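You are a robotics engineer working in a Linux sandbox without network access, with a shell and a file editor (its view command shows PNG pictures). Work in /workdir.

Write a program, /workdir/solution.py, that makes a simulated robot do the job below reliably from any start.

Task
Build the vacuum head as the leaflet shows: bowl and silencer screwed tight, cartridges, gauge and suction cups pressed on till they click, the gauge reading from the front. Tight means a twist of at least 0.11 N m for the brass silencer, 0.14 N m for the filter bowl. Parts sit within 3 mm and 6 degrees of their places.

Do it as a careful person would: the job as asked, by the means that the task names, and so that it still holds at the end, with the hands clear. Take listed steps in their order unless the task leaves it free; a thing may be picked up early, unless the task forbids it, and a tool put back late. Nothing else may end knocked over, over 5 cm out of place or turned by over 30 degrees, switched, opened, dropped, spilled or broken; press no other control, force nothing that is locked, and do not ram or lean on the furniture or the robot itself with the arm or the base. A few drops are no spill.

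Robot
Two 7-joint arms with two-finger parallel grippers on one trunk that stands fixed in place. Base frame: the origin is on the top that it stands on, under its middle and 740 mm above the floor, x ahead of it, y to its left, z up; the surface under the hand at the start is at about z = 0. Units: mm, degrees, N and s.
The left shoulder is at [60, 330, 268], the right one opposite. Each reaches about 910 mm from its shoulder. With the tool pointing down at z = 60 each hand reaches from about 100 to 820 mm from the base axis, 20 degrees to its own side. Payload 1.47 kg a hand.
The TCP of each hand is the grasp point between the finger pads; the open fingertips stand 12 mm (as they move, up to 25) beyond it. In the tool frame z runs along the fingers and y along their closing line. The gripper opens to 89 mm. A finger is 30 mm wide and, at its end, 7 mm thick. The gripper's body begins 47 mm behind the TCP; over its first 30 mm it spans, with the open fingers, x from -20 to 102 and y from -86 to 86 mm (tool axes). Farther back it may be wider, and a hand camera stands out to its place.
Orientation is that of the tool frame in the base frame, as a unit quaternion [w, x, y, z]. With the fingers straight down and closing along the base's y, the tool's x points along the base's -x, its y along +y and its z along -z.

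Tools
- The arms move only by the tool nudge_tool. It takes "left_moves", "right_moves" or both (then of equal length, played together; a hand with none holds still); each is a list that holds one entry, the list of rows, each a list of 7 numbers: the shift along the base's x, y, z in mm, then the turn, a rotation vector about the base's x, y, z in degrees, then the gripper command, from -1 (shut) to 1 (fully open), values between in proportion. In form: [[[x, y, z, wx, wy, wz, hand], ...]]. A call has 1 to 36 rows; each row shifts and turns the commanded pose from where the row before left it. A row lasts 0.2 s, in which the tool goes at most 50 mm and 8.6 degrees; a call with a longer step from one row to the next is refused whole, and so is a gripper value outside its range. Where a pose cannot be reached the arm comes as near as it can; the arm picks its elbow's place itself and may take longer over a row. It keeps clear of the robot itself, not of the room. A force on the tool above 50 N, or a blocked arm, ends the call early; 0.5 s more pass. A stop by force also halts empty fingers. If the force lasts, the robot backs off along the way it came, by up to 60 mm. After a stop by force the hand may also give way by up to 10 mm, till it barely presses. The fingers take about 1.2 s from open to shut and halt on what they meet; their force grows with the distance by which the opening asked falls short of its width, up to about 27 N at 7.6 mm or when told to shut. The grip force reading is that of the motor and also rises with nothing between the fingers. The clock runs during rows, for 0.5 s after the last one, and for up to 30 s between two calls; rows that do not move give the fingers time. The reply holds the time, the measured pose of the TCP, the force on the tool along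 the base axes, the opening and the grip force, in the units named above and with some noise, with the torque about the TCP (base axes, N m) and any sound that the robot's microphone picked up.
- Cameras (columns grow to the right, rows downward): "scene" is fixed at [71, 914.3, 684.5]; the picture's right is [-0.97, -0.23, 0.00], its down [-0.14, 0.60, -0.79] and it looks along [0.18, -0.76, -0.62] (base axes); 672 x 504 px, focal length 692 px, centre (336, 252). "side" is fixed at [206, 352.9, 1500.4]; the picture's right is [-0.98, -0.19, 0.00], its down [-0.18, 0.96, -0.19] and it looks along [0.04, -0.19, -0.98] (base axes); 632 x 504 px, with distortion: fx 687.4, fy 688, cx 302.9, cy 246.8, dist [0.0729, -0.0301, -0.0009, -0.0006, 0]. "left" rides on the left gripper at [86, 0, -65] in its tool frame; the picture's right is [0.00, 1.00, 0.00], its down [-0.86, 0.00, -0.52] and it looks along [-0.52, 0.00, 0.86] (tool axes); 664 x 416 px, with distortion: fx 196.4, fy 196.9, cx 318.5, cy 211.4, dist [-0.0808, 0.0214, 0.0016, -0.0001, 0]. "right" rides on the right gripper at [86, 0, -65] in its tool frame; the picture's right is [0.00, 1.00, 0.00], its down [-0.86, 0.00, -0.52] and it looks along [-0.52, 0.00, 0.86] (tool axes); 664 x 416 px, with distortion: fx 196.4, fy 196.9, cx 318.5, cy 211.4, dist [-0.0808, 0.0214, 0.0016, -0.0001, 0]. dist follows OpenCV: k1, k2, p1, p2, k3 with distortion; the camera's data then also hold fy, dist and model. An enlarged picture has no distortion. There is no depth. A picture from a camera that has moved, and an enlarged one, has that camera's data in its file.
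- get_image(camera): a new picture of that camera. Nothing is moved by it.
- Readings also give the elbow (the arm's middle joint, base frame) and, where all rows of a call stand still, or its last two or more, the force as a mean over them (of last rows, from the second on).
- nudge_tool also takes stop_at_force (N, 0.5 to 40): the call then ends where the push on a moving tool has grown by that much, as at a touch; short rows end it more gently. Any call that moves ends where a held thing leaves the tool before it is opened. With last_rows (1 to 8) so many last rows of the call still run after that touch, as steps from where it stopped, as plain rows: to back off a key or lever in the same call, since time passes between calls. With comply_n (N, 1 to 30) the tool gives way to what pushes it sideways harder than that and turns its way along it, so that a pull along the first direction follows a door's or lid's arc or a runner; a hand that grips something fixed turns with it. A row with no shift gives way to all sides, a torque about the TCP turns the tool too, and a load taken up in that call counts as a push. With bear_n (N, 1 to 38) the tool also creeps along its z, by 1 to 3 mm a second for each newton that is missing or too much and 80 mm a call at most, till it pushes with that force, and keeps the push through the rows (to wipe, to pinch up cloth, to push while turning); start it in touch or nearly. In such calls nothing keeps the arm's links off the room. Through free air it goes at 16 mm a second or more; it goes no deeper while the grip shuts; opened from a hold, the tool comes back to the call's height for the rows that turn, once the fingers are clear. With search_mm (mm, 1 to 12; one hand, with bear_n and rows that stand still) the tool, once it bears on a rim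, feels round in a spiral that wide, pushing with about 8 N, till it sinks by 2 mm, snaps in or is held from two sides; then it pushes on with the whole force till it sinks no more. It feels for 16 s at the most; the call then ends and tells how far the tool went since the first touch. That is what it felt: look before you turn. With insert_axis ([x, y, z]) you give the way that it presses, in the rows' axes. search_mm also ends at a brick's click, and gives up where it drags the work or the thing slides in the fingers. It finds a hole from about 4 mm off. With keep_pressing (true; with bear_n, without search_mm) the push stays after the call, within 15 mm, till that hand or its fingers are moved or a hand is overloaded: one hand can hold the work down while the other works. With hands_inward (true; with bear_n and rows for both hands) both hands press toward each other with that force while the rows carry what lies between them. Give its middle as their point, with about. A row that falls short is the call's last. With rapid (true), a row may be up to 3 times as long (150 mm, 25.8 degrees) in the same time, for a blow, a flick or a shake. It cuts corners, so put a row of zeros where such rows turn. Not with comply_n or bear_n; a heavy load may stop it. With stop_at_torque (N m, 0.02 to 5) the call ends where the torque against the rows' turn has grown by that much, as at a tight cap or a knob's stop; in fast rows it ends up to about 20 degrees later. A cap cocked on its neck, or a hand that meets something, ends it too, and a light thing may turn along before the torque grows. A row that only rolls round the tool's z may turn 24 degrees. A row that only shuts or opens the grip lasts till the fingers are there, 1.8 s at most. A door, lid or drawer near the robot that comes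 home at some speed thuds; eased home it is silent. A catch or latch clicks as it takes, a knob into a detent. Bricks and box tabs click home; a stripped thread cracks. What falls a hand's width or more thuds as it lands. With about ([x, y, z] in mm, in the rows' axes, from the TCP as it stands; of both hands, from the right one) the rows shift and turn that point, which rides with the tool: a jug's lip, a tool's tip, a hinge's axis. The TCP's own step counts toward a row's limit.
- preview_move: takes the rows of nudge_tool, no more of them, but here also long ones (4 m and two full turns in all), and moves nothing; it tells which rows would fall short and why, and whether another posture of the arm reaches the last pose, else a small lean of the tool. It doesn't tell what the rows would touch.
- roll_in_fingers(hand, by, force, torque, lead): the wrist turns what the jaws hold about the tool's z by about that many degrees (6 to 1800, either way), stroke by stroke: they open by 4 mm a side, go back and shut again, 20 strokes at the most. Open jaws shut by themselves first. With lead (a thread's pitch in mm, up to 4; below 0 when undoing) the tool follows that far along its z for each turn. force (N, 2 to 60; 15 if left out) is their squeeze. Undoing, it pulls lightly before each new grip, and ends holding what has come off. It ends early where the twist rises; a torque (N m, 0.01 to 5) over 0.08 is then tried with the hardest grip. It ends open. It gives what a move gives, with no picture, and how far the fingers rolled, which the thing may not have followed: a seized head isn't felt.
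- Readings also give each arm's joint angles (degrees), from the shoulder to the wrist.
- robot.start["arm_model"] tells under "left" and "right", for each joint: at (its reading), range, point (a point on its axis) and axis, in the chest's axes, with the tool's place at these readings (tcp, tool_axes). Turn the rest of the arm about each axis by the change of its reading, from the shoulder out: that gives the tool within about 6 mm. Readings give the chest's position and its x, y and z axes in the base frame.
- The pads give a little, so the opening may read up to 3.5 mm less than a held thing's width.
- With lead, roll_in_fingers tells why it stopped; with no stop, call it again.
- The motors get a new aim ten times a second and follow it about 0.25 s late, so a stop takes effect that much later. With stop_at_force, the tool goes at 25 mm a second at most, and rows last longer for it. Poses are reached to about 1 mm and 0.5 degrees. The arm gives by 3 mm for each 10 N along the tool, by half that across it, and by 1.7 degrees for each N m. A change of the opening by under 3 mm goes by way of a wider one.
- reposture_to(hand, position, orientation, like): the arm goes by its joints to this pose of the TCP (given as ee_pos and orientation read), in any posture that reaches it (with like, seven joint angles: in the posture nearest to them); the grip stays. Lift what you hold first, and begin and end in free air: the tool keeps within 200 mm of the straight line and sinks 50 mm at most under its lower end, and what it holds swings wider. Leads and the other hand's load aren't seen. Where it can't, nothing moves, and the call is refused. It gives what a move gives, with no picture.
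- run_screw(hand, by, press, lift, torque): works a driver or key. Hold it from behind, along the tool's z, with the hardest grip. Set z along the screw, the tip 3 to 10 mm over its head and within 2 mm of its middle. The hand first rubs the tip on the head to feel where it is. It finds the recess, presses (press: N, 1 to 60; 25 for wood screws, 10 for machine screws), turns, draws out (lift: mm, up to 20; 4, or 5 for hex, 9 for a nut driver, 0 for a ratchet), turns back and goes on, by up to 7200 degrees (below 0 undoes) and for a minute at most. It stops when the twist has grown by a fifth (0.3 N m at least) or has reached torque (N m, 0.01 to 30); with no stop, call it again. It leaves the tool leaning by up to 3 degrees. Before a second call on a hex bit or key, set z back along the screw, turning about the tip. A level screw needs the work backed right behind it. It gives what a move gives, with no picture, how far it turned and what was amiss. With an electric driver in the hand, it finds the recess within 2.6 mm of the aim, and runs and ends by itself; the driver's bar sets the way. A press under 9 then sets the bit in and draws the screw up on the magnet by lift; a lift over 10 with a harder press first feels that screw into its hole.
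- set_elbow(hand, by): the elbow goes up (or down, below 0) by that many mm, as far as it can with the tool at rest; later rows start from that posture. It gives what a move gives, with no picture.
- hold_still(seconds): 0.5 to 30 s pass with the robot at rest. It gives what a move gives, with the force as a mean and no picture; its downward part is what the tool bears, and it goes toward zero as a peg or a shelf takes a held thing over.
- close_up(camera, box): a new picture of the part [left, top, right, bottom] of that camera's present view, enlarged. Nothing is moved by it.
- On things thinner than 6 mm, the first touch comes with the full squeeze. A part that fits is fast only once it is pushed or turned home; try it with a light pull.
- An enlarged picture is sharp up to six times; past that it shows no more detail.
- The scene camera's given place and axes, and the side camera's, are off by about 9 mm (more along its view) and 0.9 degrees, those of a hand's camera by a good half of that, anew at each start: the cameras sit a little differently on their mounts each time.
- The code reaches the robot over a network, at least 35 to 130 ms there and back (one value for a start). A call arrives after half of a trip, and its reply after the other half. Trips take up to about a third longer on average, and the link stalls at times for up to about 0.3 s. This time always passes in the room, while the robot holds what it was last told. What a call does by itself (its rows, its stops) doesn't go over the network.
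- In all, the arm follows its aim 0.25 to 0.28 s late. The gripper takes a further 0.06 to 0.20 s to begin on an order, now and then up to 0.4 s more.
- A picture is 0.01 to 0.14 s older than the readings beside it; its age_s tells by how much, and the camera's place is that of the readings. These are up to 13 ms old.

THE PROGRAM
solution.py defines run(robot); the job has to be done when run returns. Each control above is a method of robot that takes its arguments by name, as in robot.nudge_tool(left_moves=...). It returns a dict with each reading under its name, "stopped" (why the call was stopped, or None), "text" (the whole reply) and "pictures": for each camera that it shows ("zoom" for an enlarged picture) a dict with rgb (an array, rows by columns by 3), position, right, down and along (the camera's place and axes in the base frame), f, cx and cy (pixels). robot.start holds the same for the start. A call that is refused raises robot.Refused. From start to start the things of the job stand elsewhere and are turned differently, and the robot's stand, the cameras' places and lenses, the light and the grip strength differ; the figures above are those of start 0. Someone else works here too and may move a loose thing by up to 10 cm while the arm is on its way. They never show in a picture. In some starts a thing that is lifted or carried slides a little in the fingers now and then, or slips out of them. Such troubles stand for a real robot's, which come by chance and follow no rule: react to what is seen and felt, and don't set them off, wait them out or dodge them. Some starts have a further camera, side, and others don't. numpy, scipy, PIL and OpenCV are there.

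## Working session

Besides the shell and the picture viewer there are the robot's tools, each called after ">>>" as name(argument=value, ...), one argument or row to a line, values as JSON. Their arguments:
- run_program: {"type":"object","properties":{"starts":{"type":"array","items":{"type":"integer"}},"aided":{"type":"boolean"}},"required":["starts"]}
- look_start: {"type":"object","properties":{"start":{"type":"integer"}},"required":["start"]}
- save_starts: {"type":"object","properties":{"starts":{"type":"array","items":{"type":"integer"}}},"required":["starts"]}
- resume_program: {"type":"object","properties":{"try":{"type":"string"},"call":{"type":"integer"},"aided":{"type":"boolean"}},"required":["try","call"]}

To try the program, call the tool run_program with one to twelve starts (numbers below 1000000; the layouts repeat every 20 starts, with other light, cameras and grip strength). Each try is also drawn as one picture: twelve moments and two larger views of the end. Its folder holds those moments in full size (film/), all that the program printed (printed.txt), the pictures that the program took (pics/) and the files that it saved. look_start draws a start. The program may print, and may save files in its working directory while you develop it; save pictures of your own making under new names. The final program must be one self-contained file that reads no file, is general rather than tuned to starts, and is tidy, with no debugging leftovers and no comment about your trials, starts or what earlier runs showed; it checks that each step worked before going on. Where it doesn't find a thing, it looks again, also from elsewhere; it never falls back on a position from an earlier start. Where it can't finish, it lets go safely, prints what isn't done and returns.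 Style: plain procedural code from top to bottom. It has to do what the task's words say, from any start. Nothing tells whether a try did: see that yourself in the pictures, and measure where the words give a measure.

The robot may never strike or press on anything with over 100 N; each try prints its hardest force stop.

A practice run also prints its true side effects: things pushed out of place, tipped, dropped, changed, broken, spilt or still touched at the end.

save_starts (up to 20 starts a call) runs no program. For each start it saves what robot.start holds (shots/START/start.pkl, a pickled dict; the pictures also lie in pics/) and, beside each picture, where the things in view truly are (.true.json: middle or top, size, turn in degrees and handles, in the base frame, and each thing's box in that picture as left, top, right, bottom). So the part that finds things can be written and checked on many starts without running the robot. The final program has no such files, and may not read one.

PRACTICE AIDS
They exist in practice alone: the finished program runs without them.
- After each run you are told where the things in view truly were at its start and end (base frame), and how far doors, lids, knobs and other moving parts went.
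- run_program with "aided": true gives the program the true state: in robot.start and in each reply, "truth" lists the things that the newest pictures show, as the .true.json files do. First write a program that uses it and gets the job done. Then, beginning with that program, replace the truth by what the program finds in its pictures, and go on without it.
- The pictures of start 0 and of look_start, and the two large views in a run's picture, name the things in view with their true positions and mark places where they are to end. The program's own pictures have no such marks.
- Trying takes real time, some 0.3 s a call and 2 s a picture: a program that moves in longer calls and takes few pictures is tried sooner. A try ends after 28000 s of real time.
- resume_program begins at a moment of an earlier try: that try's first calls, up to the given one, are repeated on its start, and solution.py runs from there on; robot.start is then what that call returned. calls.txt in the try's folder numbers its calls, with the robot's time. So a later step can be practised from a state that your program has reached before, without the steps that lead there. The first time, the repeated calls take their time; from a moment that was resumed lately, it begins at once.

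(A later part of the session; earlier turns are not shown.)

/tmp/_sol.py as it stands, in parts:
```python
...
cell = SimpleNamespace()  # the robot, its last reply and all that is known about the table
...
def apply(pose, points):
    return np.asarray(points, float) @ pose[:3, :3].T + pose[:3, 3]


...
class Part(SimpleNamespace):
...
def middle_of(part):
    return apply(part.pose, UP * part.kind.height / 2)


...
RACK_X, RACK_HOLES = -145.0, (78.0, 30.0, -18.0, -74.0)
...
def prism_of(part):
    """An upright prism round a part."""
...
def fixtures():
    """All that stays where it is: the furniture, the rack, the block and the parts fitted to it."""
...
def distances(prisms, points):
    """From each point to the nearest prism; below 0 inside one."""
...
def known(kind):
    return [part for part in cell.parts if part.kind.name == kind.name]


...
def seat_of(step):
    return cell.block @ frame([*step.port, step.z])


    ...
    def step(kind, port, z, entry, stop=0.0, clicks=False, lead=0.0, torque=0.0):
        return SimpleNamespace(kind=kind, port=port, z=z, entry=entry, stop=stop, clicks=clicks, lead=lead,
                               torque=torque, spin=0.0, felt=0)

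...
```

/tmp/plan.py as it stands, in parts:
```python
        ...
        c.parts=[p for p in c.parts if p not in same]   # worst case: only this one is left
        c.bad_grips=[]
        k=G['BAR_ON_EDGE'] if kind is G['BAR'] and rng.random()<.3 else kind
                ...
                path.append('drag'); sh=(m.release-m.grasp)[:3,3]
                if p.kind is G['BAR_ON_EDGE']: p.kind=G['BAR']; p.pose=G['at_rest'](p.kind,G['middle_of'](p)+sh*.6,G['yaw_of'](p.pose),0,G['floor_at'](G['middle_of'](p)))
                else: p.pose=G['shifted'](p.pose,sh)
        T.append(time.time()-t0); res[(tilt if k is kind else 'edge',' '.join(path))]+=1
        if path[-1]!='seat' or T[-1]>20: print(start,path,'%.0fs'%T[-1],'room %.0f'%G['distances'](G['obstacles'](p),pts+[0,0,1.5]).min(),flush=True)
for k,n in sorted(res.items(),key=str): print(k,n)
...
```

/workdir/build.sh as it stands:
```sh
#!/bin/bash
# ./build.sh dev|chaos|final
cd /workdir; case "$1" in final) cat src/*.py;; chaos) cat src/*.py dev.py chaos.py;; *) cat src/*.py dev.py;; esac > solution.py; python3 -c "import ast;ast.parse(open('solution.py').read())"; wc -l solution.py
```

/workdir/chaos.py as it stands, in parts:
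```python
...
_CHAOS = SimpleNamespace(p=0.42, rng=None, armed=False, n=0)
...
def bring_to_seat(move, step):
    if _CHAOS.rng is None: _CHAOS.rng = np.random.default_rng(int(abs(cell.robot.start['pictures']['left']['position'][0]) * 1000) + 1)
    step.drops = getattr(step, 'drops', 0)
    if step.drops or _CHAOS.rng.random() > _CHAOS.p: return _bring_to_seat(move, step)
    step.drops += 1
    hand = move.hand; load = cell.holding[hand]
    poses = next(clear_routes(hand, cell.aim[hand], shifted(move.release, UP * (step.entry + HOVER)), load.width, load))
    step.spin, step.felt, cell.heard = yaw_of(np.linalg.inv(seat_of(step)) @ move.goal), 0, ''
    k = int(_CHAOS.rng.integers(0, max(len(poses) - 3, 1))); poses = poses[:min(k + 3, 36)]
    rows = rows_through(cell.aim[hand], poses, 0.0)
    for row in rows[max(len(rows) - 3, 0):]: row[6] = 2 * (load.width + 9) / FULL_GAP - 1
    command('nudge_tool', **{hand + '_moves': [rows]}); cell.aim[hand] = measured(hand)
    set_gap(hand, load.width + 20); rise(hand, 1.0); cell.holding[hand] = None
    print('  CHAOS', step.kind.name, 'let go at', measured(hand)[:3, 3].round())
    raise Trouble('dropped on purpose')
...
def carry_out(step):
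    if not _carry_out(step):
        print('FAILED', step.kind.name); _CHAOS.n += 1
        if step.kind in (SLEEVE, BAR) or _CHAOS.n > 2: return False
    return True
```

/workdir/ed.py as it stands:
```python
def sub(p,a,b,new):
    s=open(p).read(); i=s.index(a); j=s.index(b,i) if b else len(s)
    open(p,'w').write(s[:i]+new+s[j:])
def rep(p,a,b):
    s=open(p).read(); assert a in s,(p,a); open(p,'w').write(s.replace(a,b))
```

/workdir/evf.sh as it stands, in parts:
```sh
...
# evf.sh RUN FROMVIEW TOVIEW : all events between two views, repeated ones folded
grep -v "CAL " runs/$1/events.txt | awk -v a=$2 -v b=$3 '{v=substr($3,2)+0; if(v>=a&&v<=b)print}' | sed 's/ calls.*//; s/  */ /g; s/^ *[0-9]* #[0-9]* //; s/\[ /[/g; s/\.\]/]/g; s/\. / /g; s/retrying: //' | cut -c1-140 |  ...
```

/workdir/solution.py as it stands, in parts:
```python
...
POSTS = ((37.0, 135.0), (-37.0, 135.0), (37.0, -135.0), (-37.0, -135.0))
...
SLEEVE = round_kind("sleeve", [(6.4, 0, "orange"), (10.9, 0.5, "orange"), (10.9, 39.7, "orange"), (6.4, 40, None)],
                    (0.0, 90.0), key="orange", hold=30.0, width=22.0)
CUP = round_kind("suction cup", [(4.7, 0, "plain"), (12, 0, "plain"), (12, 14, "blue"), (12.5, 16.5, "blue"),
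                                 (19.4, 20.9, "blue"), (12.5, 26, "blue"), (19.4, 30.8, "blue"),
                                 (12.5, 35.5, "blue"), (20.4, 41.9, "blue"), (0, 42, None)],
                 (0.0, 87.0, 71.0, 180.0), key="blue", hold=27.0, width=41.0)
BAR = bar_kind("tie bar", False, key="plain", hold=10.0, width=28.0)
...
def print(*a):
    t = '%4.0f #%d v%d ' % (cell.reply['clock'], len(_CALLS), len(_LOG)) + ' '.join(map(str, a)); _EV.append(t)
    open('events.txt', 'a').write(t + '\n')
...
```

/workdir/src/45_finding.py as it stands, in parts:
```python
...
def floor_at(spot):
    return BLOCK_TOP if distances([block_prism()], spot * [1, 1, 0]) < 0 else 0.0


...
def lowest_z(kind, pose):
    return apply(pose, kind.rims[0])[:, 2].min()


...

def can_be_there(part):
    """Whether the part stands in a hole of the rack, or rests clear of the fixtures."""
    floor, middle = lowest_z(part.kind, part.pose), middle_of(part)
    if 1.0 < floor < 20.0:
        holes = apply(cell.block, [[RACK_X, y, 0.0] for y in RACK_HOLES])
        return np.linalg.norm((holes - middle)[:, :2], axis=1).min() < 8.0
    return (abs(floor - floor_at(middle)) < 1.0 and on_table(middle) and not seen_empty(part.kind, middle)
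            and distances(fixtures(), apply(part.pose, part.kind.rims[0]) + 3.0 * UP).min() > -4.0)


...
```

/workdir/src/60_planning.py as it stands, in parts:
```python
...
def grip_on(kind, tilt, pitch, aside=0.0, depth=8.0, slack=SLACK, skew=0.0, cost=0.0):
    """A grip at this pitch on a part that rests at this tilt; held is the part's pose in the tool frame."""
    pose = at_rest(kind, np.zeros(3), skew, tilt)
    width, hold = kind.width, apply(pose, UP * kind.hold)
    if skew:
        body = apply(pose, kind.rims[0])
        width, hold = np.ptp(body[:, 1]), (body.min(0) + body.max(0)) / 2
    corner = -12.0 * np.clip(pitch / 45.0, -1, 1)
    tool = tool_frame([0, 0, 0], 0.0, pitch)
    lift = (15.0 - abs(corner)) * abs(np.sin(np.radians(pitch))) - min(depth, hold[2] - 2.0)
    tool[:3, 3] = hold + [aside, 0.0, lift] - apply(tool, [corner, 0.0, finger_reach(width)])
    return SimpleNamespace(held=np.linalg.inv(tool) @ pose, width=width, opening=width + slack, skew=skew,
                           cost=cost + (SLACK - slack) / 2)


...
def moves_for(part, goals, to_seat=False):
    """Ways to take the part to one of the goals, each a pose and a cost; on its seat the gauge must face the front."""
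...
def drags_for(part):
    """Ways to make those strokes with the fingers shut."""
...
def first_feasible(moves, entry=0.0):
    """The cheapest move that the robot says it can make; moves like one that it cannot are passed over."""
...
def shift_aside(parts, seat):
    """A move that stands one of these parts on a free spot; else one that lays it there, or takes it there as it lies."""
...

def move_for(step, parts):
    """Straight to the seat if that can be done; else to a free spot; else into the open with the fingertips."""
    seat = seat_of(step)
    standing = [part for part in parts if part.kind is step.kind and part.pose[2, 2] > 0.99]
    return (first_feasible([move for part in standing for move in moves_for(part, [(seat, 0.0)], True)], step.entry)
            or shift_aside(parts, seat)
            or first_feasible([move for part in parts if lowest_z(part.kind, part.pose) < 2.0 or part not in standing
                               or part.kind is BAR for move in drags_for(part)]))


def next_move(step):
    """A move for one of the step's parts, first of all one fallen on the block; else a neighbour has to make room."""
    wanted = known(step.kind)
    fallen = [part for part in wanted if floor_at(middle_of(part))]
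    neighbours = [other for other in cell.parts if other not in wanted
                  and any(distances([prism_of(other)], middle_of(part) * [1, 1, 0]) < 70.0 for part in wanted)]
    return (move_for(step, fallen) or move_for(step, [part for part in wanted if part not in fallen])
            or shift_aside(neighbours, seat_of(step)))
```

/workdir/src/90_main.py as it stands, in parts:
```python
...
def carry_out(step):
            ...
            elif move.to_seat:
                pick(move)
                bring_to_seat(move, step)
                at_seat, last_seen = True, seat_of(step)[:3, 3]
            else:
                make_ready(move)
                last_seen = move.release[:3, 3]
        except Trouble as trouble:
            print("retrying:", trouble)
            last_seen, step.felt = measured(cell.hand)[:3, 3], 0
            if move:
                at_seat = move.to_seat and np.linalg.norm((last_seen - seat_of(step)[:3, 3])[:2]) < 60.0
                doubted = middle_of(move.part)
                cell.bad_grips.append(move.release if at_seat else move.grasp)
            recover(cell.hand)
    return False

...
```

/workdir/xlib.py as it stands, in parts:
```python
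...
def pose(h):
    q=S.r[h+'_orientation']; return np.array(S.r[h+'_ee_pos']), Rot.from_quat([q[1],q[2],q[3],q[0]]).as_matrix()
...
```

```bash
cd /workdir && python3 - <<'E'
from ed import *
p='src/60_planning.py'
rep(p,"    if skew:\n        body","    if skew % 180:\n        body")
sub(p,"def move_for(",None,'''def move_for(step, parts):
    """Straight to the seat if that can be done; else to a free spot; else room has to be made first."""
    seat = seat_of(step)
    standing = [part for part in parts if part.kind is step.kind and part.pose[2, 2] > 0.99]
    neighbours = [other for other in cell.parts if other not in parts
                  and any(distances([prism_of(other)], middle_of(part) * [1, 1, 0]) < 55.0 for part in parts)]
    return (first_feasible([move for part in standing for move in moves_for(part, [(seat, 0.0)], True)], step.entry)
            or shift_aside(parts, seat) or shift_aside(neighbours, seat)
            or first_feasible([move for part in parts if not in_rack(part) for move in drags_for(part)]))


def next_move(step):
    """A move for one of the step's parts, first of all for one that has fallen on the block."""
    fallen = [part for part in known(step.kind) if floor_at(middle_of(part))]
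    return move_for(step, fallen) or move_for(step, [part for part in known(step.kind) if part not in fallen])


''')
p='src/45_finding.py'
sub(p,"def can_be_there","    return (abs(floor - floor_at",'''def in_rack(part):
    holes = apply(cell.block, [[RACK_X, y, 0.0] for y in RACK_HOLES])
    return part.pose[2, 2] > 0.99 and np.linalg.norm((holes - middle_of(part))[:, :2], axis=1).min() < 8.0


def can_be_there(part):
    """Whether the part stands in a hole of the rack, or rests clear of the fixtures."""
    floor, middle = lowest_z(part.kind, part.pose), middle_of(part)
    if 1.0 < floor < 20.0:
        return in_rack(part)
''')
E
sed -i "s/^G\['clear_route'\].*/G['clear_routes']=lambda hand,a,b,*k: iter([[b]])/; s/c.bad_grips=\[\]/c.bad_grips=[]; c.dead_ends=[]/; s/if path\[-1\]!='seat' or T\[-1\]>20/if path[-1]!='seat' or T[-1]>30/" /tmp/plan.py
sed -i "s/if p.kind is G\['BAR_ON_EDGE'\]: p.kind/if p.kind is G['BAR_ON_EDGE'] and m.cost<-35: p.kind/; s/else: p.pose=G\['shifted'\](p.pose,sh)/else: p.pose=G['shifted'](p.pose,sh); p.pose[2,3]+=G['floor_at'](G['middle_of'](p))-G['lowest_z'](p.kind,p.pose)/" /tmp/plan.py
(echo "SEED=1;N=25;RUNS=['010_start2','011_start5']"; cat /tmp/plan.py) | timeout 560 python3 - > /tmp/p1.txt 2>&1 &
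(echo "SEED=2;N=25;RUNS=['011_start17','011_start8']"; cat /tmp/plan.py) | timeout 560 python3 - > /tmp/p2.txt 2>&1; wait; cat /tmp/p1.txt /tmp/p2.txt | grep -v "^(0.0, 'seat\|0, '0 seat"
```

```text
('edge', 'drag seat') 1
(180.0, '180 94 0 seat') 1
(180.0, '87 0 seat') 1
(180.0, '90 0 seat') 6
(180.0, '91 0 seat') 1
(87.0, 'drag 87 0 seat') 1
(90.0, '90 0 seat') 8
(91.0, '91 0 seat') 1
(94.0, '94 0 seat') 1
3.501216721534729 8.334897756576538
('edge', 'drag seat') 1
(180.0, '180 90 0 seat') 2
(180.0, '180 91 0 seat') 1
(180.0, '87 0 seat') 1
(180.0, '90 0 seat') 3
(71.0, '71 0 seat') 1
(87.0, '87 0 seat') 3
(90.0, '90 0 seat') 6
(91.0, '91 0 seat') 2
(94.0, '94 0 seat') 1
3.176760401725769 8.306365251541138
```

```bash
cd /workdir
python3 - <<'E'
from ed import *
rep('chaos.py',"p=0.42","p=0.5")
rep('chaos.py',"""        print('FAILED', step.kind.name); _CHAOS.n += 1
        if step.kind in (SLEEVE, BAR) or _CHAOS.n > 2: return False""","""        print('FAILED', step.kind.name); _CHAOS.n += 1
        if step.kind in (SLEEVE, BAR) or _CHAOS.n > 2: return False
    if _CHAOS.n: _b.print('(a step was skipped)', end=' ') if step.port == POSTS[-1] and step.kind is CUP else None""")
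E
./build.sh chaos && rm -rf /tmp/src013 && cp -r src /tmp/src013 && python3 - <<'E'
import ast,builtins
t=ast.parse(open('/workdir/solution.py').read())
defined=set(dir(builtins))
for n in ast.walk(t):
    if isinstance(n,(ast.FunctionDef,ast.ClassDef)): defined.add(n.name)
    elif isinstance(n,ast.Name) and isinstance(n.ctx,ast.Store): defined.add(n.id)
    elif isinstance(n,ast.arg): defined.add(n.arg)
    elif isinstance(n,ast.alias): defined.add((n.asname or n.name).split('.')[0])
    elif isinstance(n,ast.ExceptHandler) and n.name: defined.add(n.name)
print('undefined',{n.id for n in ast.walk(t) if isinstance(n,ast.Name) and n.id not in defined})
used={n.id for n in ast.walk(t) if isinstance(n,ast.Name) and isinstance(n.ctx,ast.Load)}
print('unused',[n.name for n in t.body if isinstance(n,ast.FunctionDef) and n.name not in used])
E
```

```text
2142 solution.py
undefined set()
unused []
```

>>> run_program(
  starts=[201,203,209],
  aided=true,
)

```text
start 201: the program ran to its end; ended at 1333 s after 683 calls; force stops 0; side effects: none; picture: runs/013_start201/film.png
truly, at the start (base frame, mm): filter element middle [264.0, 178.0, 18.0], turned 165.0 degrees; orange buffer sleeve middle [251.0, 329.0, 20.0], turned 51.0 degrees; orange buffer sleeve middle [412.0, 406.0, 20.0], turned -141.0 degrees; orange buffer sleeve middle [280.0, 89.0, 20.0], turned -3.0 degrees; orange buffer sleeve middle [369.0, 535.0, 20.0], turned 9.0 degrees; tie bar middle [129.0, 177.0, 6.0], turned 20.0 degrees; tie bar middle [124.0, -45.0, 6.0], turned 96.0 degrees; ejector cartridge middle [223.0, 178.0, 26.0], turned -90.0 degrees; ejector cartridge middle [223.0, 130.0, 26.0], turned -90.0 degrees; brass silencer middle [223.0, 82.0, 34.0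], turned -90.0 degrees; vacuum gauge middle [223.0, 26.0, 27.0], turned -90.0 degrees; filter bowl middle [447.0, 501.0, 22.0], turned 176.0 degrees; blue suction cup middle [368.0, -155.0, 21.0], turned 141.0 degrees; blue suction cup middle [318.0, -230.0, 21.0], turned -58.0 degrees; blue suction cup middle [441.0, -144.0, 21.0], turned -91.0 degrees; blue suction cup middle [409.0, -230.0, 21.0], turned 107.0 degrees
truly, at the end (base frame, mm): filter element middle [398.0, 145.0, 68.0], turned -42.0 degrees; orange buffer sleeve middle [331.0, 235.0, 70.0], turned 54.0 degrees; orange buffer sleeve middle [405.0, -35.0, 70.0], turned -139.0 degrees; orange buffer sleeve middle [331.0, -35.0, 70.0], turned -2.0 degrees; orange buffer sleeve middle [405.0, 235.0, 70.0], turned -29.0 degrees; tie bar middle [368.0, -35.0, 96.0], turned 90.0 degrees; tie bar middle [368.0, 235.0, 96.0], turned -90.0 degrees; ejector cartridge middle [336.0, 168.0, 51.0], turned -78.0 degrees; ejector cartridge middle [336.0, 104.0, 52.0], turned -89.0 degrees; brass silencer middle [402.0, 65.0, 64.0], turned -87.0 degrees; vacuum gauge middle [338.0, 36.0, 55.0], turned -91.0 degrees; filter bowl middle [398.0, 145.0, 72.0], turned -176.0 degrees; blue suction cup middle [405.0, -35.0, 124.0], turned 122.0 degrees; blue suction cup middle [331.0, 235.0, 124.0], turned -61.0 degrees; blue suction cup middle [405.0, 235.0, 124.0], turned -91.0 degrees; blue suction cup middle [331.0, -35.0, 124.0], turned 153.0 degrees
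real 1471 sim 1333 retries 7 | 1333 #683 v123 the vacuum head is built

start 203: the program ran to its end; ended at 2216 s after 1221 calls; force stops 0; side effects: none; picture: runs/013_start203/film.png
truly, at the start (base frame, mm): filter element middle [468.0, 101.0, 18.0], turned -107.0 degrees; orange buffer sleeve middle [481.0, -25.0, 20.0], turned 0.0 degrees; orange buffer sleeve middle [270.0, 90.0, 20.0], turned 102.0 degrees; orange buffer sleeve middle [273.0, 266.0, 20.0], turned -157.0 degrees; orange buffer sleeve middle [157.0, 122.0, 20.0], turned -105.0 degrees; tie bar middle [320.0, 394.0, 6.0], turned 101.0 degrees; tie bar middle [127.0, -84.0, 6.0], turned 125.0 degrees; ejector cartridge middle [223.0, 78.0, 26.0], turned -90.0 degrees; ejector cartridge middle [223.0, 30.0, 26.0], turned -90.0 degrees; brass silencer middle [223.0, -18.0, 34.0], turned -90.0 degrees; vacuum gauge middle [223.0, -74.0, 27.0], turned -90.0 degrees; filter bowl middle [480.0, 291.0, 22.0], turned -114.0 degrees; blue suction cup middle [267.0, -240.0, 21.0], turned -74.0 degrees; blue suction cup middle [375.0, -348.0, 21.0], turned -86.0 degrees; blue suction cup middle [463.0, -218.0, 21.0], turned -67.0 degrees; blue suction cup middle [446.0, -339.0, 21.0], turned -60.0 degrees
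truly, at the end (base frame, mm): filter element middle [398.0, 45.0, 68.0], turned 54.0 degrees; orange buffer sleeve middle [331.0, -135.0, 70.0], turned 1.0 degrees; orange buffer sleeve middle [405.0, 135.0, 70.0], turned 23.0 degrees; orange buffer sleeve middle [331.0, 135.0, 70.0], turned -6.0 degrees; orange buffer sleeve middle [405.0, -135.0, 70.0], turned -107.0 degrees; tie bar middle [368.0, 135.0, 96.0], turned 90.0 degrees; tie bar middle [368.0, -135.0, 96.0], turned -90.0 degrees; ejector cartridge middle [336.0, 68.0, 51.0], turned -115.0 degrees; ejector cartridge middle [336.0, 4.0, 51.0], turned 146.0 degrees; brass silencer middle [402.0, -35.0, 64.0], turned 93.0 degrees; vacuum gauge middle [338.0, -64.0, 55.0], turned -90.0 degrees; filter bowl middle [398.0, 45.0, 72.0], turned 112.0 degrees; blue suction cup middle [405.0, -135.0, 124.0], turned 160.0 degrees; blue suction cup middle [331.0, 135.0, 124.0], turned 119.0 degrees; blue suction cup middle [331.0, -135.0, 124.0], turned 134.0 degrees; blue suction cup middle [405.0, 135.0, 124.0], turned -61.0 degrees
real 2287 sim 2216 retries 12 | 2216 #1221 v224 the vacuum head is built

start 209: the program ran to its end; ended at 2862 s after 1628 calls; force stops 0; side effects: vacuum bowl on the floor; picture: runs/013_start209/film.png
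truly, at the start (base frame, mm): filter element middle [408.0, 270.0, 18.0], turned -158.0 degrees; orange buffer sleeve middle [163.0, 310.0, 20.0], turned 44.0 degrees; orange buffer sleeve middle [513.0, 292.0, 20.0], turned -30.0 degrees; orange buffer sleeve middle [381.0, 360.0, 20.0], turned -83.0 degrees; orange buffer sleeve middle [531.0, 231.0, 20.0], turned 85.0 degrees; tie bar middle [200.0, 156.0, 6.0], turned 166.0 degrees; tie bar middle [165.0, -20.0, 6.0], turned -49.0 degrees; ejector cartridge middle [273.0, 78.0, 26.0], turned -90.0 degrees; ejector cartridge middle [273.0, 30.0, 26.0], turned -90.0 degrees; brass silencer middle [273.0, -18.0, 34.0], turned -90.0 degrees; vacuum gauge middle [273.0, -74.0, 27.0], turned -90.0 degrees; filter bowl middle [504.0, 437.0, 22.0], turned 158.0 degrees; blue suction cup middle [390.0, -232.0, 21.0], turned -90.0 degrees; blue suction cup middle [415.0, -338.0, 21.0], turned -54.0 degrees; blue suction cup middle [568.0, -214.0, 21.0], turned -79.0 degrees; blue suction cup middle [499.0, -271.0, 21.0], turned -129.0 degrees
truly, at the end (base frame, mm): filter element middle [448.0, 45.0, 68.0], turned 177.0 degrees; orange buffer sleeve middle [381.0, 135.0, 70.0], turned -108.0 degrees; orange buffer sleeve middle [455.0, -135.0, 70.0], turned -16.0 degrees; orange buffer sleeve middle [455.0, 135.0, 70.0], turned 87.0 degrees; orange buffer sleeve middle [381.0, -135.0, 70.0], turned 91.0 degrees; tie bar middle [418.0, -135.0, 96.0], turned 90.0 degrees; tie bar middle [418.0, 135.0, 96.0], turned -90.0 degrees; ejector cartridge middle [386.0, 4.0, 51.0], turned -170.0 degrees; ejector cartridge middle [386.0, 68.0, 51.0], turned -64.0 degrees; brass silencer middle [452.0, -35.0, 64.0], turned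 143.0 degrees; vacuum gauge middle [388.0, -64.0, 55.0], turned -90.0 degrees; filter bowl middle [421.0, 885.0, -718.0], turned 32.0 degrees; blue suction cup middle [455.0, -135.0, 124.0], turned -91.0 degrees; blue suction cup middle [381.0, 135.0, 124.0], turned -55.0 degrees; blue suction cup middle [455.0, 135.0, 124.0], turned -82.0 degrees; blue suction cup middle [381.0, -135.0, 124.0], turned 132.0 degrees
(a step was skipped) real 3118 sim 2862 retries 13 | 2862 #1628 v331 the vacuum head is built
```

```bash
cd /workdir; for r in 201 203 209; do echo "== $r"; grep -v "CAL \|SEAT .* felt 1 height -\?[01]\.\|dropped on purpose\|SETDOWN\|SLID.*\[ *-\?0\. *-\?0\. *-\?0\.\]\|seat=1" runs/013_start$r/events.txt | sed 's/ calls.*//; s/  */ /g; s/^ *[0-9]* #[0-9]* //; s/\[ /[/g; s/\.\]/]/g; s/\. / /g; s/retrying: //; s/ grasp.*//; s/ let go at//; s/ seat=0//' | cut -c1-110 | awk '{k=$0; sub(/^v[0-9]+ /,"",k); if(++c[k]<=1) print}' | head -42; done
```

```text
== 201
v14 CHAOS filter element [396 147 142]
v15 SEAT filter element felt 0 height None
v16 PLAN filter element left cost 30.7 at [397 274 12] tilt 90
v17 the filter element is not as it was
v18 PLAN filter element left cost 12.3 at [365 380 12] tilt 90
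v32 CHAOS filter bowl [447 500 142]
v36 EXAMINE filter bowl [449 501 22] -> [448 500 22] tilt 0 score 0.64 | true [449 501 22] 0 18s
v50 CHAOS gauge [256 28 126]
v54 EXAMINE gauge [222 25 27] -> [223 25 27] tilt 0 score 0.74 | true [224 26 27] 0 20s
v69 CHAOS sleeve [348 372 216]
v74 PLAN sleeve left cost 10.7 at [381 420 11] tilt 90
v97 the suction cup has moved
v105 CHAOS suction cup [408 -231 197]
v107 PLAN suction cup left cost 9.3 at [286 -160 19] tilt 87
v115 PLAN suction cup right cost 10.4 at [405 -256 19] tilt 87
v123 the vacuum head is built
== 203
v14 CHAOS filter element [469 102 155]
v15 PLAN filter element left cost 18.9 at [478 89 12] tilt 90
v18 EXAMINE filter element [478 89 12] -> [478 89 12] tilt 90 score 0.72 | true [478 89 12] 90 19s
v18 PLAN filter element left cost 16.9 at [478 89 12] tilt 90
v21 PLAN filter element left cost 7.4 at [566 353 12] tilt 90
v25 PLAN filter element left cost 9.7 at [571 360 12] tilt 90
v26 the filter element is not as it was
v27 PLAN filter element left cost 11.6 at [570 359 12] tilt 90
v30 EXAMINE filter element [570 359 12] -> [571 359 12] tilt 89 score 0.69 | true [570 359 12] 90 18s
v30 PLAN filter element left cost 11.2 at [571 359 12] tilt 89
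v33 SLID filter element [-0.7 -0 1 ] tilt 1.2 gap 22.6 TRUE off [-0.5 0.1 0.9] tilt 179
v40 CHAOS silencer [255 -21 126]
v41 PLAN silencer right cost 34.4 at [181 -42 11] tilt 91
v45 PLAN silencer right cost 9.9 at [571 -301 11] tilt 91
v55 CHAOS filter bowl [410 79 217]
v56 SEAT filter bowl felt 0 height None
v57 PLAN filter bowl right cost 15.8 at [490 88 22] tilt 94
v60 PLAN filter bowl right cost 9.5 at [453 264 22] tilt 94
v63 SLID filter bowl [-0.4 0 -3.4] tilt 0.5 gap 40.9 TRUE off [-0.1 0.3 -2.4] tilt 0
v71 CHAOS cartridge [224 28 170]
v77 EXAMINE cartridge [331 66 70] -> | true 17s
v80 EXAMINE cartridge [332 3 70] -> | true 18s
v83 EXAMINE cartridge [235 11 21] -> [234 17 30] tilt 90 score 0.63 | true [223 78 26] 0 [233 17 31] 91 18s
v87 PLAN cartridge left cost 21.7 at [234 17 30] tilt 90
v91 PLAN cartridge right cost 10.3 at [390 301 10] tilt 90
v110 CHAOS sleeve [400 -126 215]
v111 SEAT sleeve felt 0 height None
v112 PLAN sleeve right cost 30.5 at [375 15 61] tilt 90
v121 CHAOS sleeve [271 266 198]
v127 EXAMINE sleeve [271 266 25] -> | true 13s
v131 PLAN sleeve left cost 10.7 at [236 478 11] tilt 90
v139 PLAN sleeve right cost 13.4 at [571 -306 11] tilt 90
v143 PLAN sleeve left cost 11.9 at [213 238 11] tilt 90
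v158 CHAOS tie bar [285 -117 169]
v165 CHAOS suction cup [455 -180 217]
v172 CHAOS suction cup [332 124 216]
v173 SEAT suction cup felt 0 height None
v174 PLAN suction cup right cost 20.0 at [282 67 21] tilt 180
v176 the right arm fell short
v176 UNTANGLE right [106.4, 37.6, -41.0, 104.5, -58.3, 15.7, 102.7]
v184 EXAMINE suction cup [321 298 25] -> | true 15s
v186 PLAN suction cup right cost 12.0 at [454 -514 19] tilt 87
== 209
v14 CHAOS filter element [408 271 178]
v18 EXAMINE filter element [407 271 18] -> [407 271 18] tilt 180 score 0.57 | true [406 270 18] 0 19s
v18 PLAN filter element right cost 22.2 at [407 271 18] tilt 180
v22 PLAN filter element right cost 12.1 at [271 -208 12] tilt 90
v25 SLID filter element [-0.9 -0 3.6] tilt 0.4 gap 23.1 TRUE off [0.6 -0.5 -0.5] tilt 180
v32 CHAOS silencer [398 -29 126]
v33 SEAT silencer felt 0 height None
v34 PLAN silencer right cost 24.8 at [325 91 11] tilt 91
v37 PLAN silencer left cost 12.2 at [421 271 11] tilt 91
v49 CHAOS filter bowl [465 163 216]
v55 EXAMINE filter bowl [439 62 70] -> | true 21s
v58 EXAMINE filter bowl [471 158 48] -> | true 20s
v61 EXAMINE filter bowl [383 -20 70] -> | true 20s
v78 EXAMINE filter bowl [261 -82 20] -> | true 17s
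v81 EXAMINE filter bowl [387 -64 70] -> | true 20s
v84 EXAMINE filter bowl [368 161 45] -> | true 24s
v84 PLAN filter bowl None
v84 UNTANGLE left [-32.8, -11.6, -21.2, 130.8, -4.5, 60.2, 3.6]
v84 UNTANGLE right [-174.8, 20.0, 124.5, 130.5, -18.7, 62.0, 15.4]
v101 EXAMINE filter bowl [258 -74 20] -> | true 16s
v104 EXAMINE filter bowl [390 -74 70] -> | true 18s
v107 EXAMINE filter bowl [452 37 70] -> | true 18s
v113 EXAMINE filter bowl [460 157 55] -> | true 17s
v116 EXAMINE filter bowl [392 -45 70] -> | true 19s
v119 EXAMINE filter bowl [441 59 70] -> | true 19s
v136 EXAMINE filter bowl [376 156 49] -> | true 15s
v139 EXAMINE filter bowl [460 100 53] -> | true 18s
v142 EXAMINE filter bowl [479 50 45] -> | true 17s
v142 UNTANGLE left [-2.1, -16.9, -49.3, 130.0, -14.6, 62.2, 11.7]
v142 UNTANGLE right [-15.3, -13.4, -37.2, 130.1, -9.4, 61.1, 7.5]
v159 EXAMINE filter bowl [260 -75 20] -> | true 13s
v162 EXAMINE filter bowl [388 -63 70] -> | true 16s
v165 EXAMINE filter bowl [461 152 58] -> | true 21s
v171 EXAMINE filter bowl [460 49 70] -> | true 16s
v174 EXAMINE filter bowl [384 -19 70] -> | true 18s
v177 EXAMINE filter bowl [437 155 70] -> | true 19s
v194 EXAMINE filter bowl [429 46 70] -> | true 16s
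v197 EXAMINE filter bowl [367 161 34] -> | true 23s
v200 EXAMINE filter bowl [476 -157 30] -> | true 17s
v200 FAILED filter bowl
v202 CHAOS cartridge [387 70 126]
v203 SEAT cartridge felt 0 height None
```

```bash
cd /workdir && ls && wc -l src/*.py && cat build.sh
```

```text
build.sh
cal008.pkl
chaos.py
dev.py
ed.py
ev.sh
ev008.py
evf.sh
geo.py
lab.py
mont.py
pics
runs
sets010.pkl
shots
solution.py
src
start0
xlib.py
  257 src/10_motion.py
   76 src/20_camera.py
   95 src/25_edges.py
   79 src/30_block.py
  126 src/35_parts.py
  140 src/40_room.py
  305 src/45_finding.py
   99 src/50_travel.py
  153 src/55_survey.py
  254 src/60_planning.py
  165 src/70_handling.py
  174 src/80_fitting.py
  107 src/90_main.py
 2030 total
#!/bin/bash
# ./build.sh dev|chaos|final
cd /workdir; case "$1" in final) cat src/*.py;; chaos) cat src/*.py dev.py chaos.py;; *) cat src/*.py dev.py;; esac > solution.py; python3 -c "import ast;ast.parse(open('solution.py').read())"; wc -l solution.py
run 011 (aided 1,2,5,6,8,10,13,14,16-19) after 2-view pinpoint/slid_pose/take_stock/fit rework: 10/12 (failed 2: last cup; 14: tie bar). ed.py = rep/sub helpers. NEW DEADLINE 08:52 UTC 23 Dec
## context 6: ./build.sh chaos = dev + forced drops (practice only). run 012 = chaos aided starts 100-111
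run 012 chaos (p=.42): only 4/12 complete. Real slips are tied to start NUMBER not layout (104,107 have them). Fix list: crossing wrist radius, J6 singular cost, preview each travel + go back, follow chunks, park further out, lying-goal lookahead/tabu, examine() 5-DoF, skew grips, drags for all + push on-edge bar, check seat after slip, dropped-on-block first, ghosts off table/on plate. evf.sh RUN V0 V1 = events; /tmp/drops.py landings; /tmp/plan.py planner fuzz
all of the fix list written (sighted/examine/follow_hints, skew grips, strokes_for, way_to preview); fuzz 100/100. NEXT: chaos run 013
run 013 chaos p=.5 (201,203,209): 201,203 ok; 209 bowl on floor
```

```bash
cd /workdir && cat src/00*.py src/10_motion.py 2>/dev/null
```

```text
"""Builds the vacuum head with two arms, guided by the hand cameras and the wrist force.

Units are mm, degrees and N. A pose is a 4 x 4 matrix in the base frame. A part's own frame
has its origin in the middle of its foot and its z along its axis.
"""
from types import SimpleNamespace

import cv2
import numpy as np
from scipy.ndimage import gaussian_filter1d, map_coordinates
from scipy.optimize import least_squares
from scipy.spatial.transform import Rotation

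HANDS = ("left", "right")
SIDE = {"left": 1.0, "right": -1.0}
OTHER = {"left": "right", "right": "left"}
UP = np.array([0.0, 0.0, 1.0])
FULL_GAP = 89.0

cell = SimpleNamespace()  # the robot, its last reply and all that is known about the table


class Trouble(Exception):
    """A step did not work out; the caller looks again and retries."""


# ---------------------------------------------------------------- geometry

def unit(v):
    return v / np.maximum(np.linalg.norm(v, axis=-1, keepdims=True), 1e-9)


def wrap(angle):
    return (angle + 180.0) % 360.0 - 180.0


def heading(v):
    return np.degrees(np.arctan2(v[1], v[0]))


def level(angle):
    """The level unit vector with this heading."""
    return np.array([np.cos(np.radians(angle)), np.sin(np.radians(angle)), 0.0])


def frame(origin=(0, 0, 0), yaw=0.0, tilt=0.0):
    """A pose turned by yaw about the vertical, whose z leans by tilt toward its own x."""
    c, s = np.cos(np.radians(yaw)), np.sin(np.radians(yaw))
    ct, st = np.cos(np.radians(tilt)), np.sin(np.radians(tilt))
    return np.array([[c * ct, -s, c * st, origin[0]],
                     [s * ct, c, s * st, origin[1]],
                     [-st, 0.0, ct, origin[2]],
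                     [0.0, 0.0, 0.0, 1.0]])


def tool_frame(origin, yaw, pitch=0.0):
    """Fingers down, camera side toward yaw; a positive pitch raises the camera side."""
    return frame(origin, yaw, -pitch) @ np.diag([1.0, -1.0, -1.0, 1.0])


def yaw_and_pitch(tool):
    yaw = heading(-tool[:3, 1]) - 90.0
    return wrap(yaw), np.degrees(np.arctan2(tool[:3, 2] @ level(yaw), -tool[2, 2]))


def apply(pose, points):
    return np.asarray(points, float) @ pose[:3, :3].T + pose[:3, 3]


def shifted(pose, by):
    moved = pose.copy()
    moved[:3, 3] += by
    return moved


def at_height(pose, z):
    return shifted(pose, UP * (z - pose[2, 3]))


def turn_between(a, b):
    return Rotation.from_matrix(b[:3, :3] @ a[:3, :3].T).as_rotvec(degrees=True)


# ---------------------------------------------------------------- arms

UPPER_ARM, FOREARM, FOREARM_SKEW, WRIST_OFFSET, WRIST_TO_TCP = 297.7, 351.2, 0.226, 76.0, 247.0


def finger_reach(gap):
    """How far the fingertips stand beyond the TCP at this opening."""
    return np.sqrt(55.0 ** 2 - (gap / 2 - 9.0) ** 2) - 29.9


def posture(hand, tool):
    """The arm for this tool pose with the elbow straight up; span is from shoulder to wrist."""
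    shoulder, axis = cell.shoulder[hand], tool[:3, 2]
    behind = tool[:3, 3] - WRIST_TO_TCP * axis
    elbow = shoulder + UP * 100.0
    for _ in range(4):
        inward = unit(np.cross(axis, np.cross(elbow - behind, axis)))
        arm = behind + WRIST_OFFSET * inward - shoulder
        span = np.linalg.norm(arm)
        cos = np.clip((UPPER_ARM ** 2 + span ** 2 - FOREARM ** 2) / (2 * UPPER_ARM * span), -1, 1)
        above = unit(np.cross(arm, np.cross(UP, arm)))
        elbow = shoulder + UPPER_ARM * (cos * arm / span + np.sqrt(1 - cos ** 2) * above)
    forearm = unit(shoulder + arm - elbow)
    roll_axis = unit(forearm - FOREARM_SKEW * unit(np.cross(forearm, np.cross(above, forearm))))
    return SimpleNamespace(span=span, elbow=elbow, wrist=shoulder + arm, bend=np.degrees(np.arccos(roll_axis @ axis)),
                           last_joint=np.degrees(np.arctan2(inward @ tool[:3, 1], -inward @ tool[:3, 0])))


def measured(hand):
    w, x, y, z = cell.reply[hand + "_orientation"]
    pose = np.eye(4)
    pose[:3, :3] = Rotation.from_quat([x, y, z, w]).as_matrix()
    pose[:3, 3] = cell.reply[hand + "_ee_pos"]
    return pose


def finger_gap(hand):
    return cell.reply[hand + "_finger_gap"]


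def rows_through(start, poses, gap):
    grip = float(np.clip(2 * gap / FULL_GAP - 1, -1, 1))
    return [[*map(float, b[:3, 3] - a[:3, 3]), *map(float, turn_between(a, b)), grip]
            for a, b in zip([start, *poses], poses)]


def command(control, **arguments):
    """Calls one of the robot's moving controls and keeps its reply. False if it was stopped."""
    try:
        cell.reply = getattr(cell.robot, control)(**arguments)
    except cell.robot.Refused as refusal:
        raise Trouble("%s was refused: %s" % (control, refusal))
    cell.heard += str(cell.reply.get("heard") or "")
    return not cell.reply["stopped"]


def follow(hand, poses, gap=None, **options):
    """Runs the tool through the poses, one to a row. False if it was stopped on the way."""
    if gap is not None:
        cell.gap[hand] = gap
    for first in range(0, len(poses), 36):
        some = poses[first:first + 36]
        rows = rows_through(cell.aim[hand], some, cell.gap[hand])
        through = command("nudge_tool", **{hand + "_moves": [rows]}, **options)
        real = measured(hand)
        astray = (np.linalg.norm(real[:3, 3] - some[-1][:3, 3]) > 4.0
                  or np.linalg.norm(turn_between(real, some[-1])) > 2.0)
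        cell.aim[hand] = real if astray or not through or "bear_n" in options else some[-1]
        if not through or astray and first + 36 < len(poses):
            return False
    return True


def line(start, end, step):
    """Poses along a straight line, with no row longer than step."""
    shift, turn = end[:3, 3] - start[:3, 3], turn_between(start, end)
    count = int(np.ceil(max(np.linalg.norm(shift) / step, np.linalg.norm(turn) / 6.0, 1e-3)))
    poses = []
    for share in np.arange(1, count + 1) / count:
        pose = shifted(start, share * shift)
        pose[:3, :3] = Rotation.from_rotvec(share * turn, degrees=True).as_matrix() @ start[:3, :3]
        poses.append(pose)
    return poses


def glide(hand, goal, step=25.0, gap=None, **options):
    return follow(hand, line(cell.aim[hand], goal, step), gap, **options)


def settle(hand, goal):
    """Takes up an error with which the arm has reached a pose."""
    for _ in range(3):
        error = goal[:3, 3] - measured(hand)[:3, 3]
        if np.linalg.norm(error[:2]) < 1.0 and abs(error[2]) < 1.5:
            return
        follow(hand, [shifted(goal, cell.aim[hand][:3, 3] - goal[:3, 3] + 0.6 * np.clip(error, -8, 8))])


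def lift_elbow(hand):
    """Brings the elbow back on top; left to drift aside, it would run a shoulder joint to its end."""
    if np.linalg.norm(cell.reply[hand + "_elbow"] - posture(hand, cell.aim[hand]).elbow) > 90.0:
        command("set_elbow", hand=hand, by=300.0)


def set_gap(hand, gap):
    follow(hand, [cell.aim[hand]], gap)


def crossing(hand, start, end, step):
    """Poses from start to end that keep off the arm's own column and within its wrist's range."""
    (yaw0, pitch0), (yaw1, pitch1) = yaw_and_pitch(start), yaw_and_pitch(end)
    column = cell.shoulder[hand] * [1, 1, 0]

    def pose_at(share, turn):
        pose = tool_frame(start[:3, 3] + share * (end - start)[:3, 3], yaw0 + share * turn,
                          pitch0 + share * (pitch1 - pitch0))
        for back in (0.0, WRIST_TO_TCP):
            first, last, out = ((apply(p, UP * -back) - column) * [1, 1, 0] for p in (start, end, pose))
            least = min((1 - share) * np.linalg.norm(first) + share * np.linalg.norm(last), 240.0)
            pose = shifted(pose, unit(out) * max(least - np.linalg.norm(out), 0.0))
        return pose

    def last_joint_after(turn):
        angles = [posture(hand, pose_at(share, turn)).last_joint for share in np.linspace(0, 1, 13)]
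        reading = -SIDE[hand] * cell.reply[hand + "_joint angles"][6]
        here = np.allclose(start[:2], cell.aim[hand][:2])
        return abs((reading + wrap(angles[0] - reading) if here else angles[0]) + wrap(np.diff(angles)).sum())

    short = wrap(yaw1 - yaw0)
    turn = min((short, short - np.copysign(360.0, short)), key=last_joint_after)
    track = np.array([pose_at(share, turn)[:3, 3] for share in np.linspace(0, 1, 13)])
    longest = 12 * np.linalg.norm(np.diff(track, axis=0), axis=1).max()
    count = int(np.ceil(max(longest / step, np.hypot(turn, pitch1 - pitch0) / 7.5, 1e-3)))
    pace = np.array([0.4] + [1.0] * count + [0.4]) if count > 2 else np.ones(count)
    return [pose_at(share, turn) for share in np.cumsum(pace) / pace.sum()]


def route(hand, start, goal, height, step):
    """Straight up to the height, across, and straight down to the goal."""
    over_start = at_height(start, max(start[2, 3], height))
    over_goal = at_height(goal, max(goal[2, 3], height))
    poses = line(start, over_start, 20.0) if height > start[2, 3] else []
    poses += crossing(hand, over_start, over_goal, step)
    return poses + (line(over_goal, goal, 20.0) if height > goal[2, 3] else [])


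def reachable(hand, poses):
    """Asks the robot whether the arm can follow these poses from where it is."""
    some = poses[::-1][::int(np.ceil(len(poses) / 36))][::-1]
    rows = rows_through(cell.aim[hand], some, cell.gap[hand])
    try:
        reply = cell.robot.preview_move(**{hand + "_moves": [rows]})
    except cell.robot.Refused:
        return False
    return "fall short" not in reply["text"]


def connect(robot):
    cell.robot, cell.reply, cell.heard = robot, robot.start, ""
    chest = np.array(robot.start["chest position"])
    cell.shoulder = {hand: chest + robot.start["arm_model"][hand]["point"][1] for hand in HANDS}
    cell.aim = {hand: measured(hand) for hand in HANDS}
    cell.gap = {hand: FULL_GAP for hand in HANDS}
    cell.holding = {hand: None for hand in HANDS}
    cell.lens = {hand: robot.start["pictures"][hand] for hand in HANDS}
    cell.mount_error = {hand: np.zeros(7) for hand in HANDS}
    cell.camera_in_tool = {hand: np.linalg.inv(measured(hand)) @ view_of(hand, cell.lens[hand]).nominal
                           for hand in HANDS}
    cell.table_colour = {hand: table_colour(view_of(hand, cell.lens[hand])) for hand in HANDS}
    cell.block, cell.block_for, cell.leaflet, cell.searches = None, {}, None, 0
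    cell.hand, cell.tangled, cell.parts, cell.fitted = "right", set(), [], []
    cell.bad_grips, cell.dead_ends, cell.hints, cell.empty_spots = [], [], [], []
```

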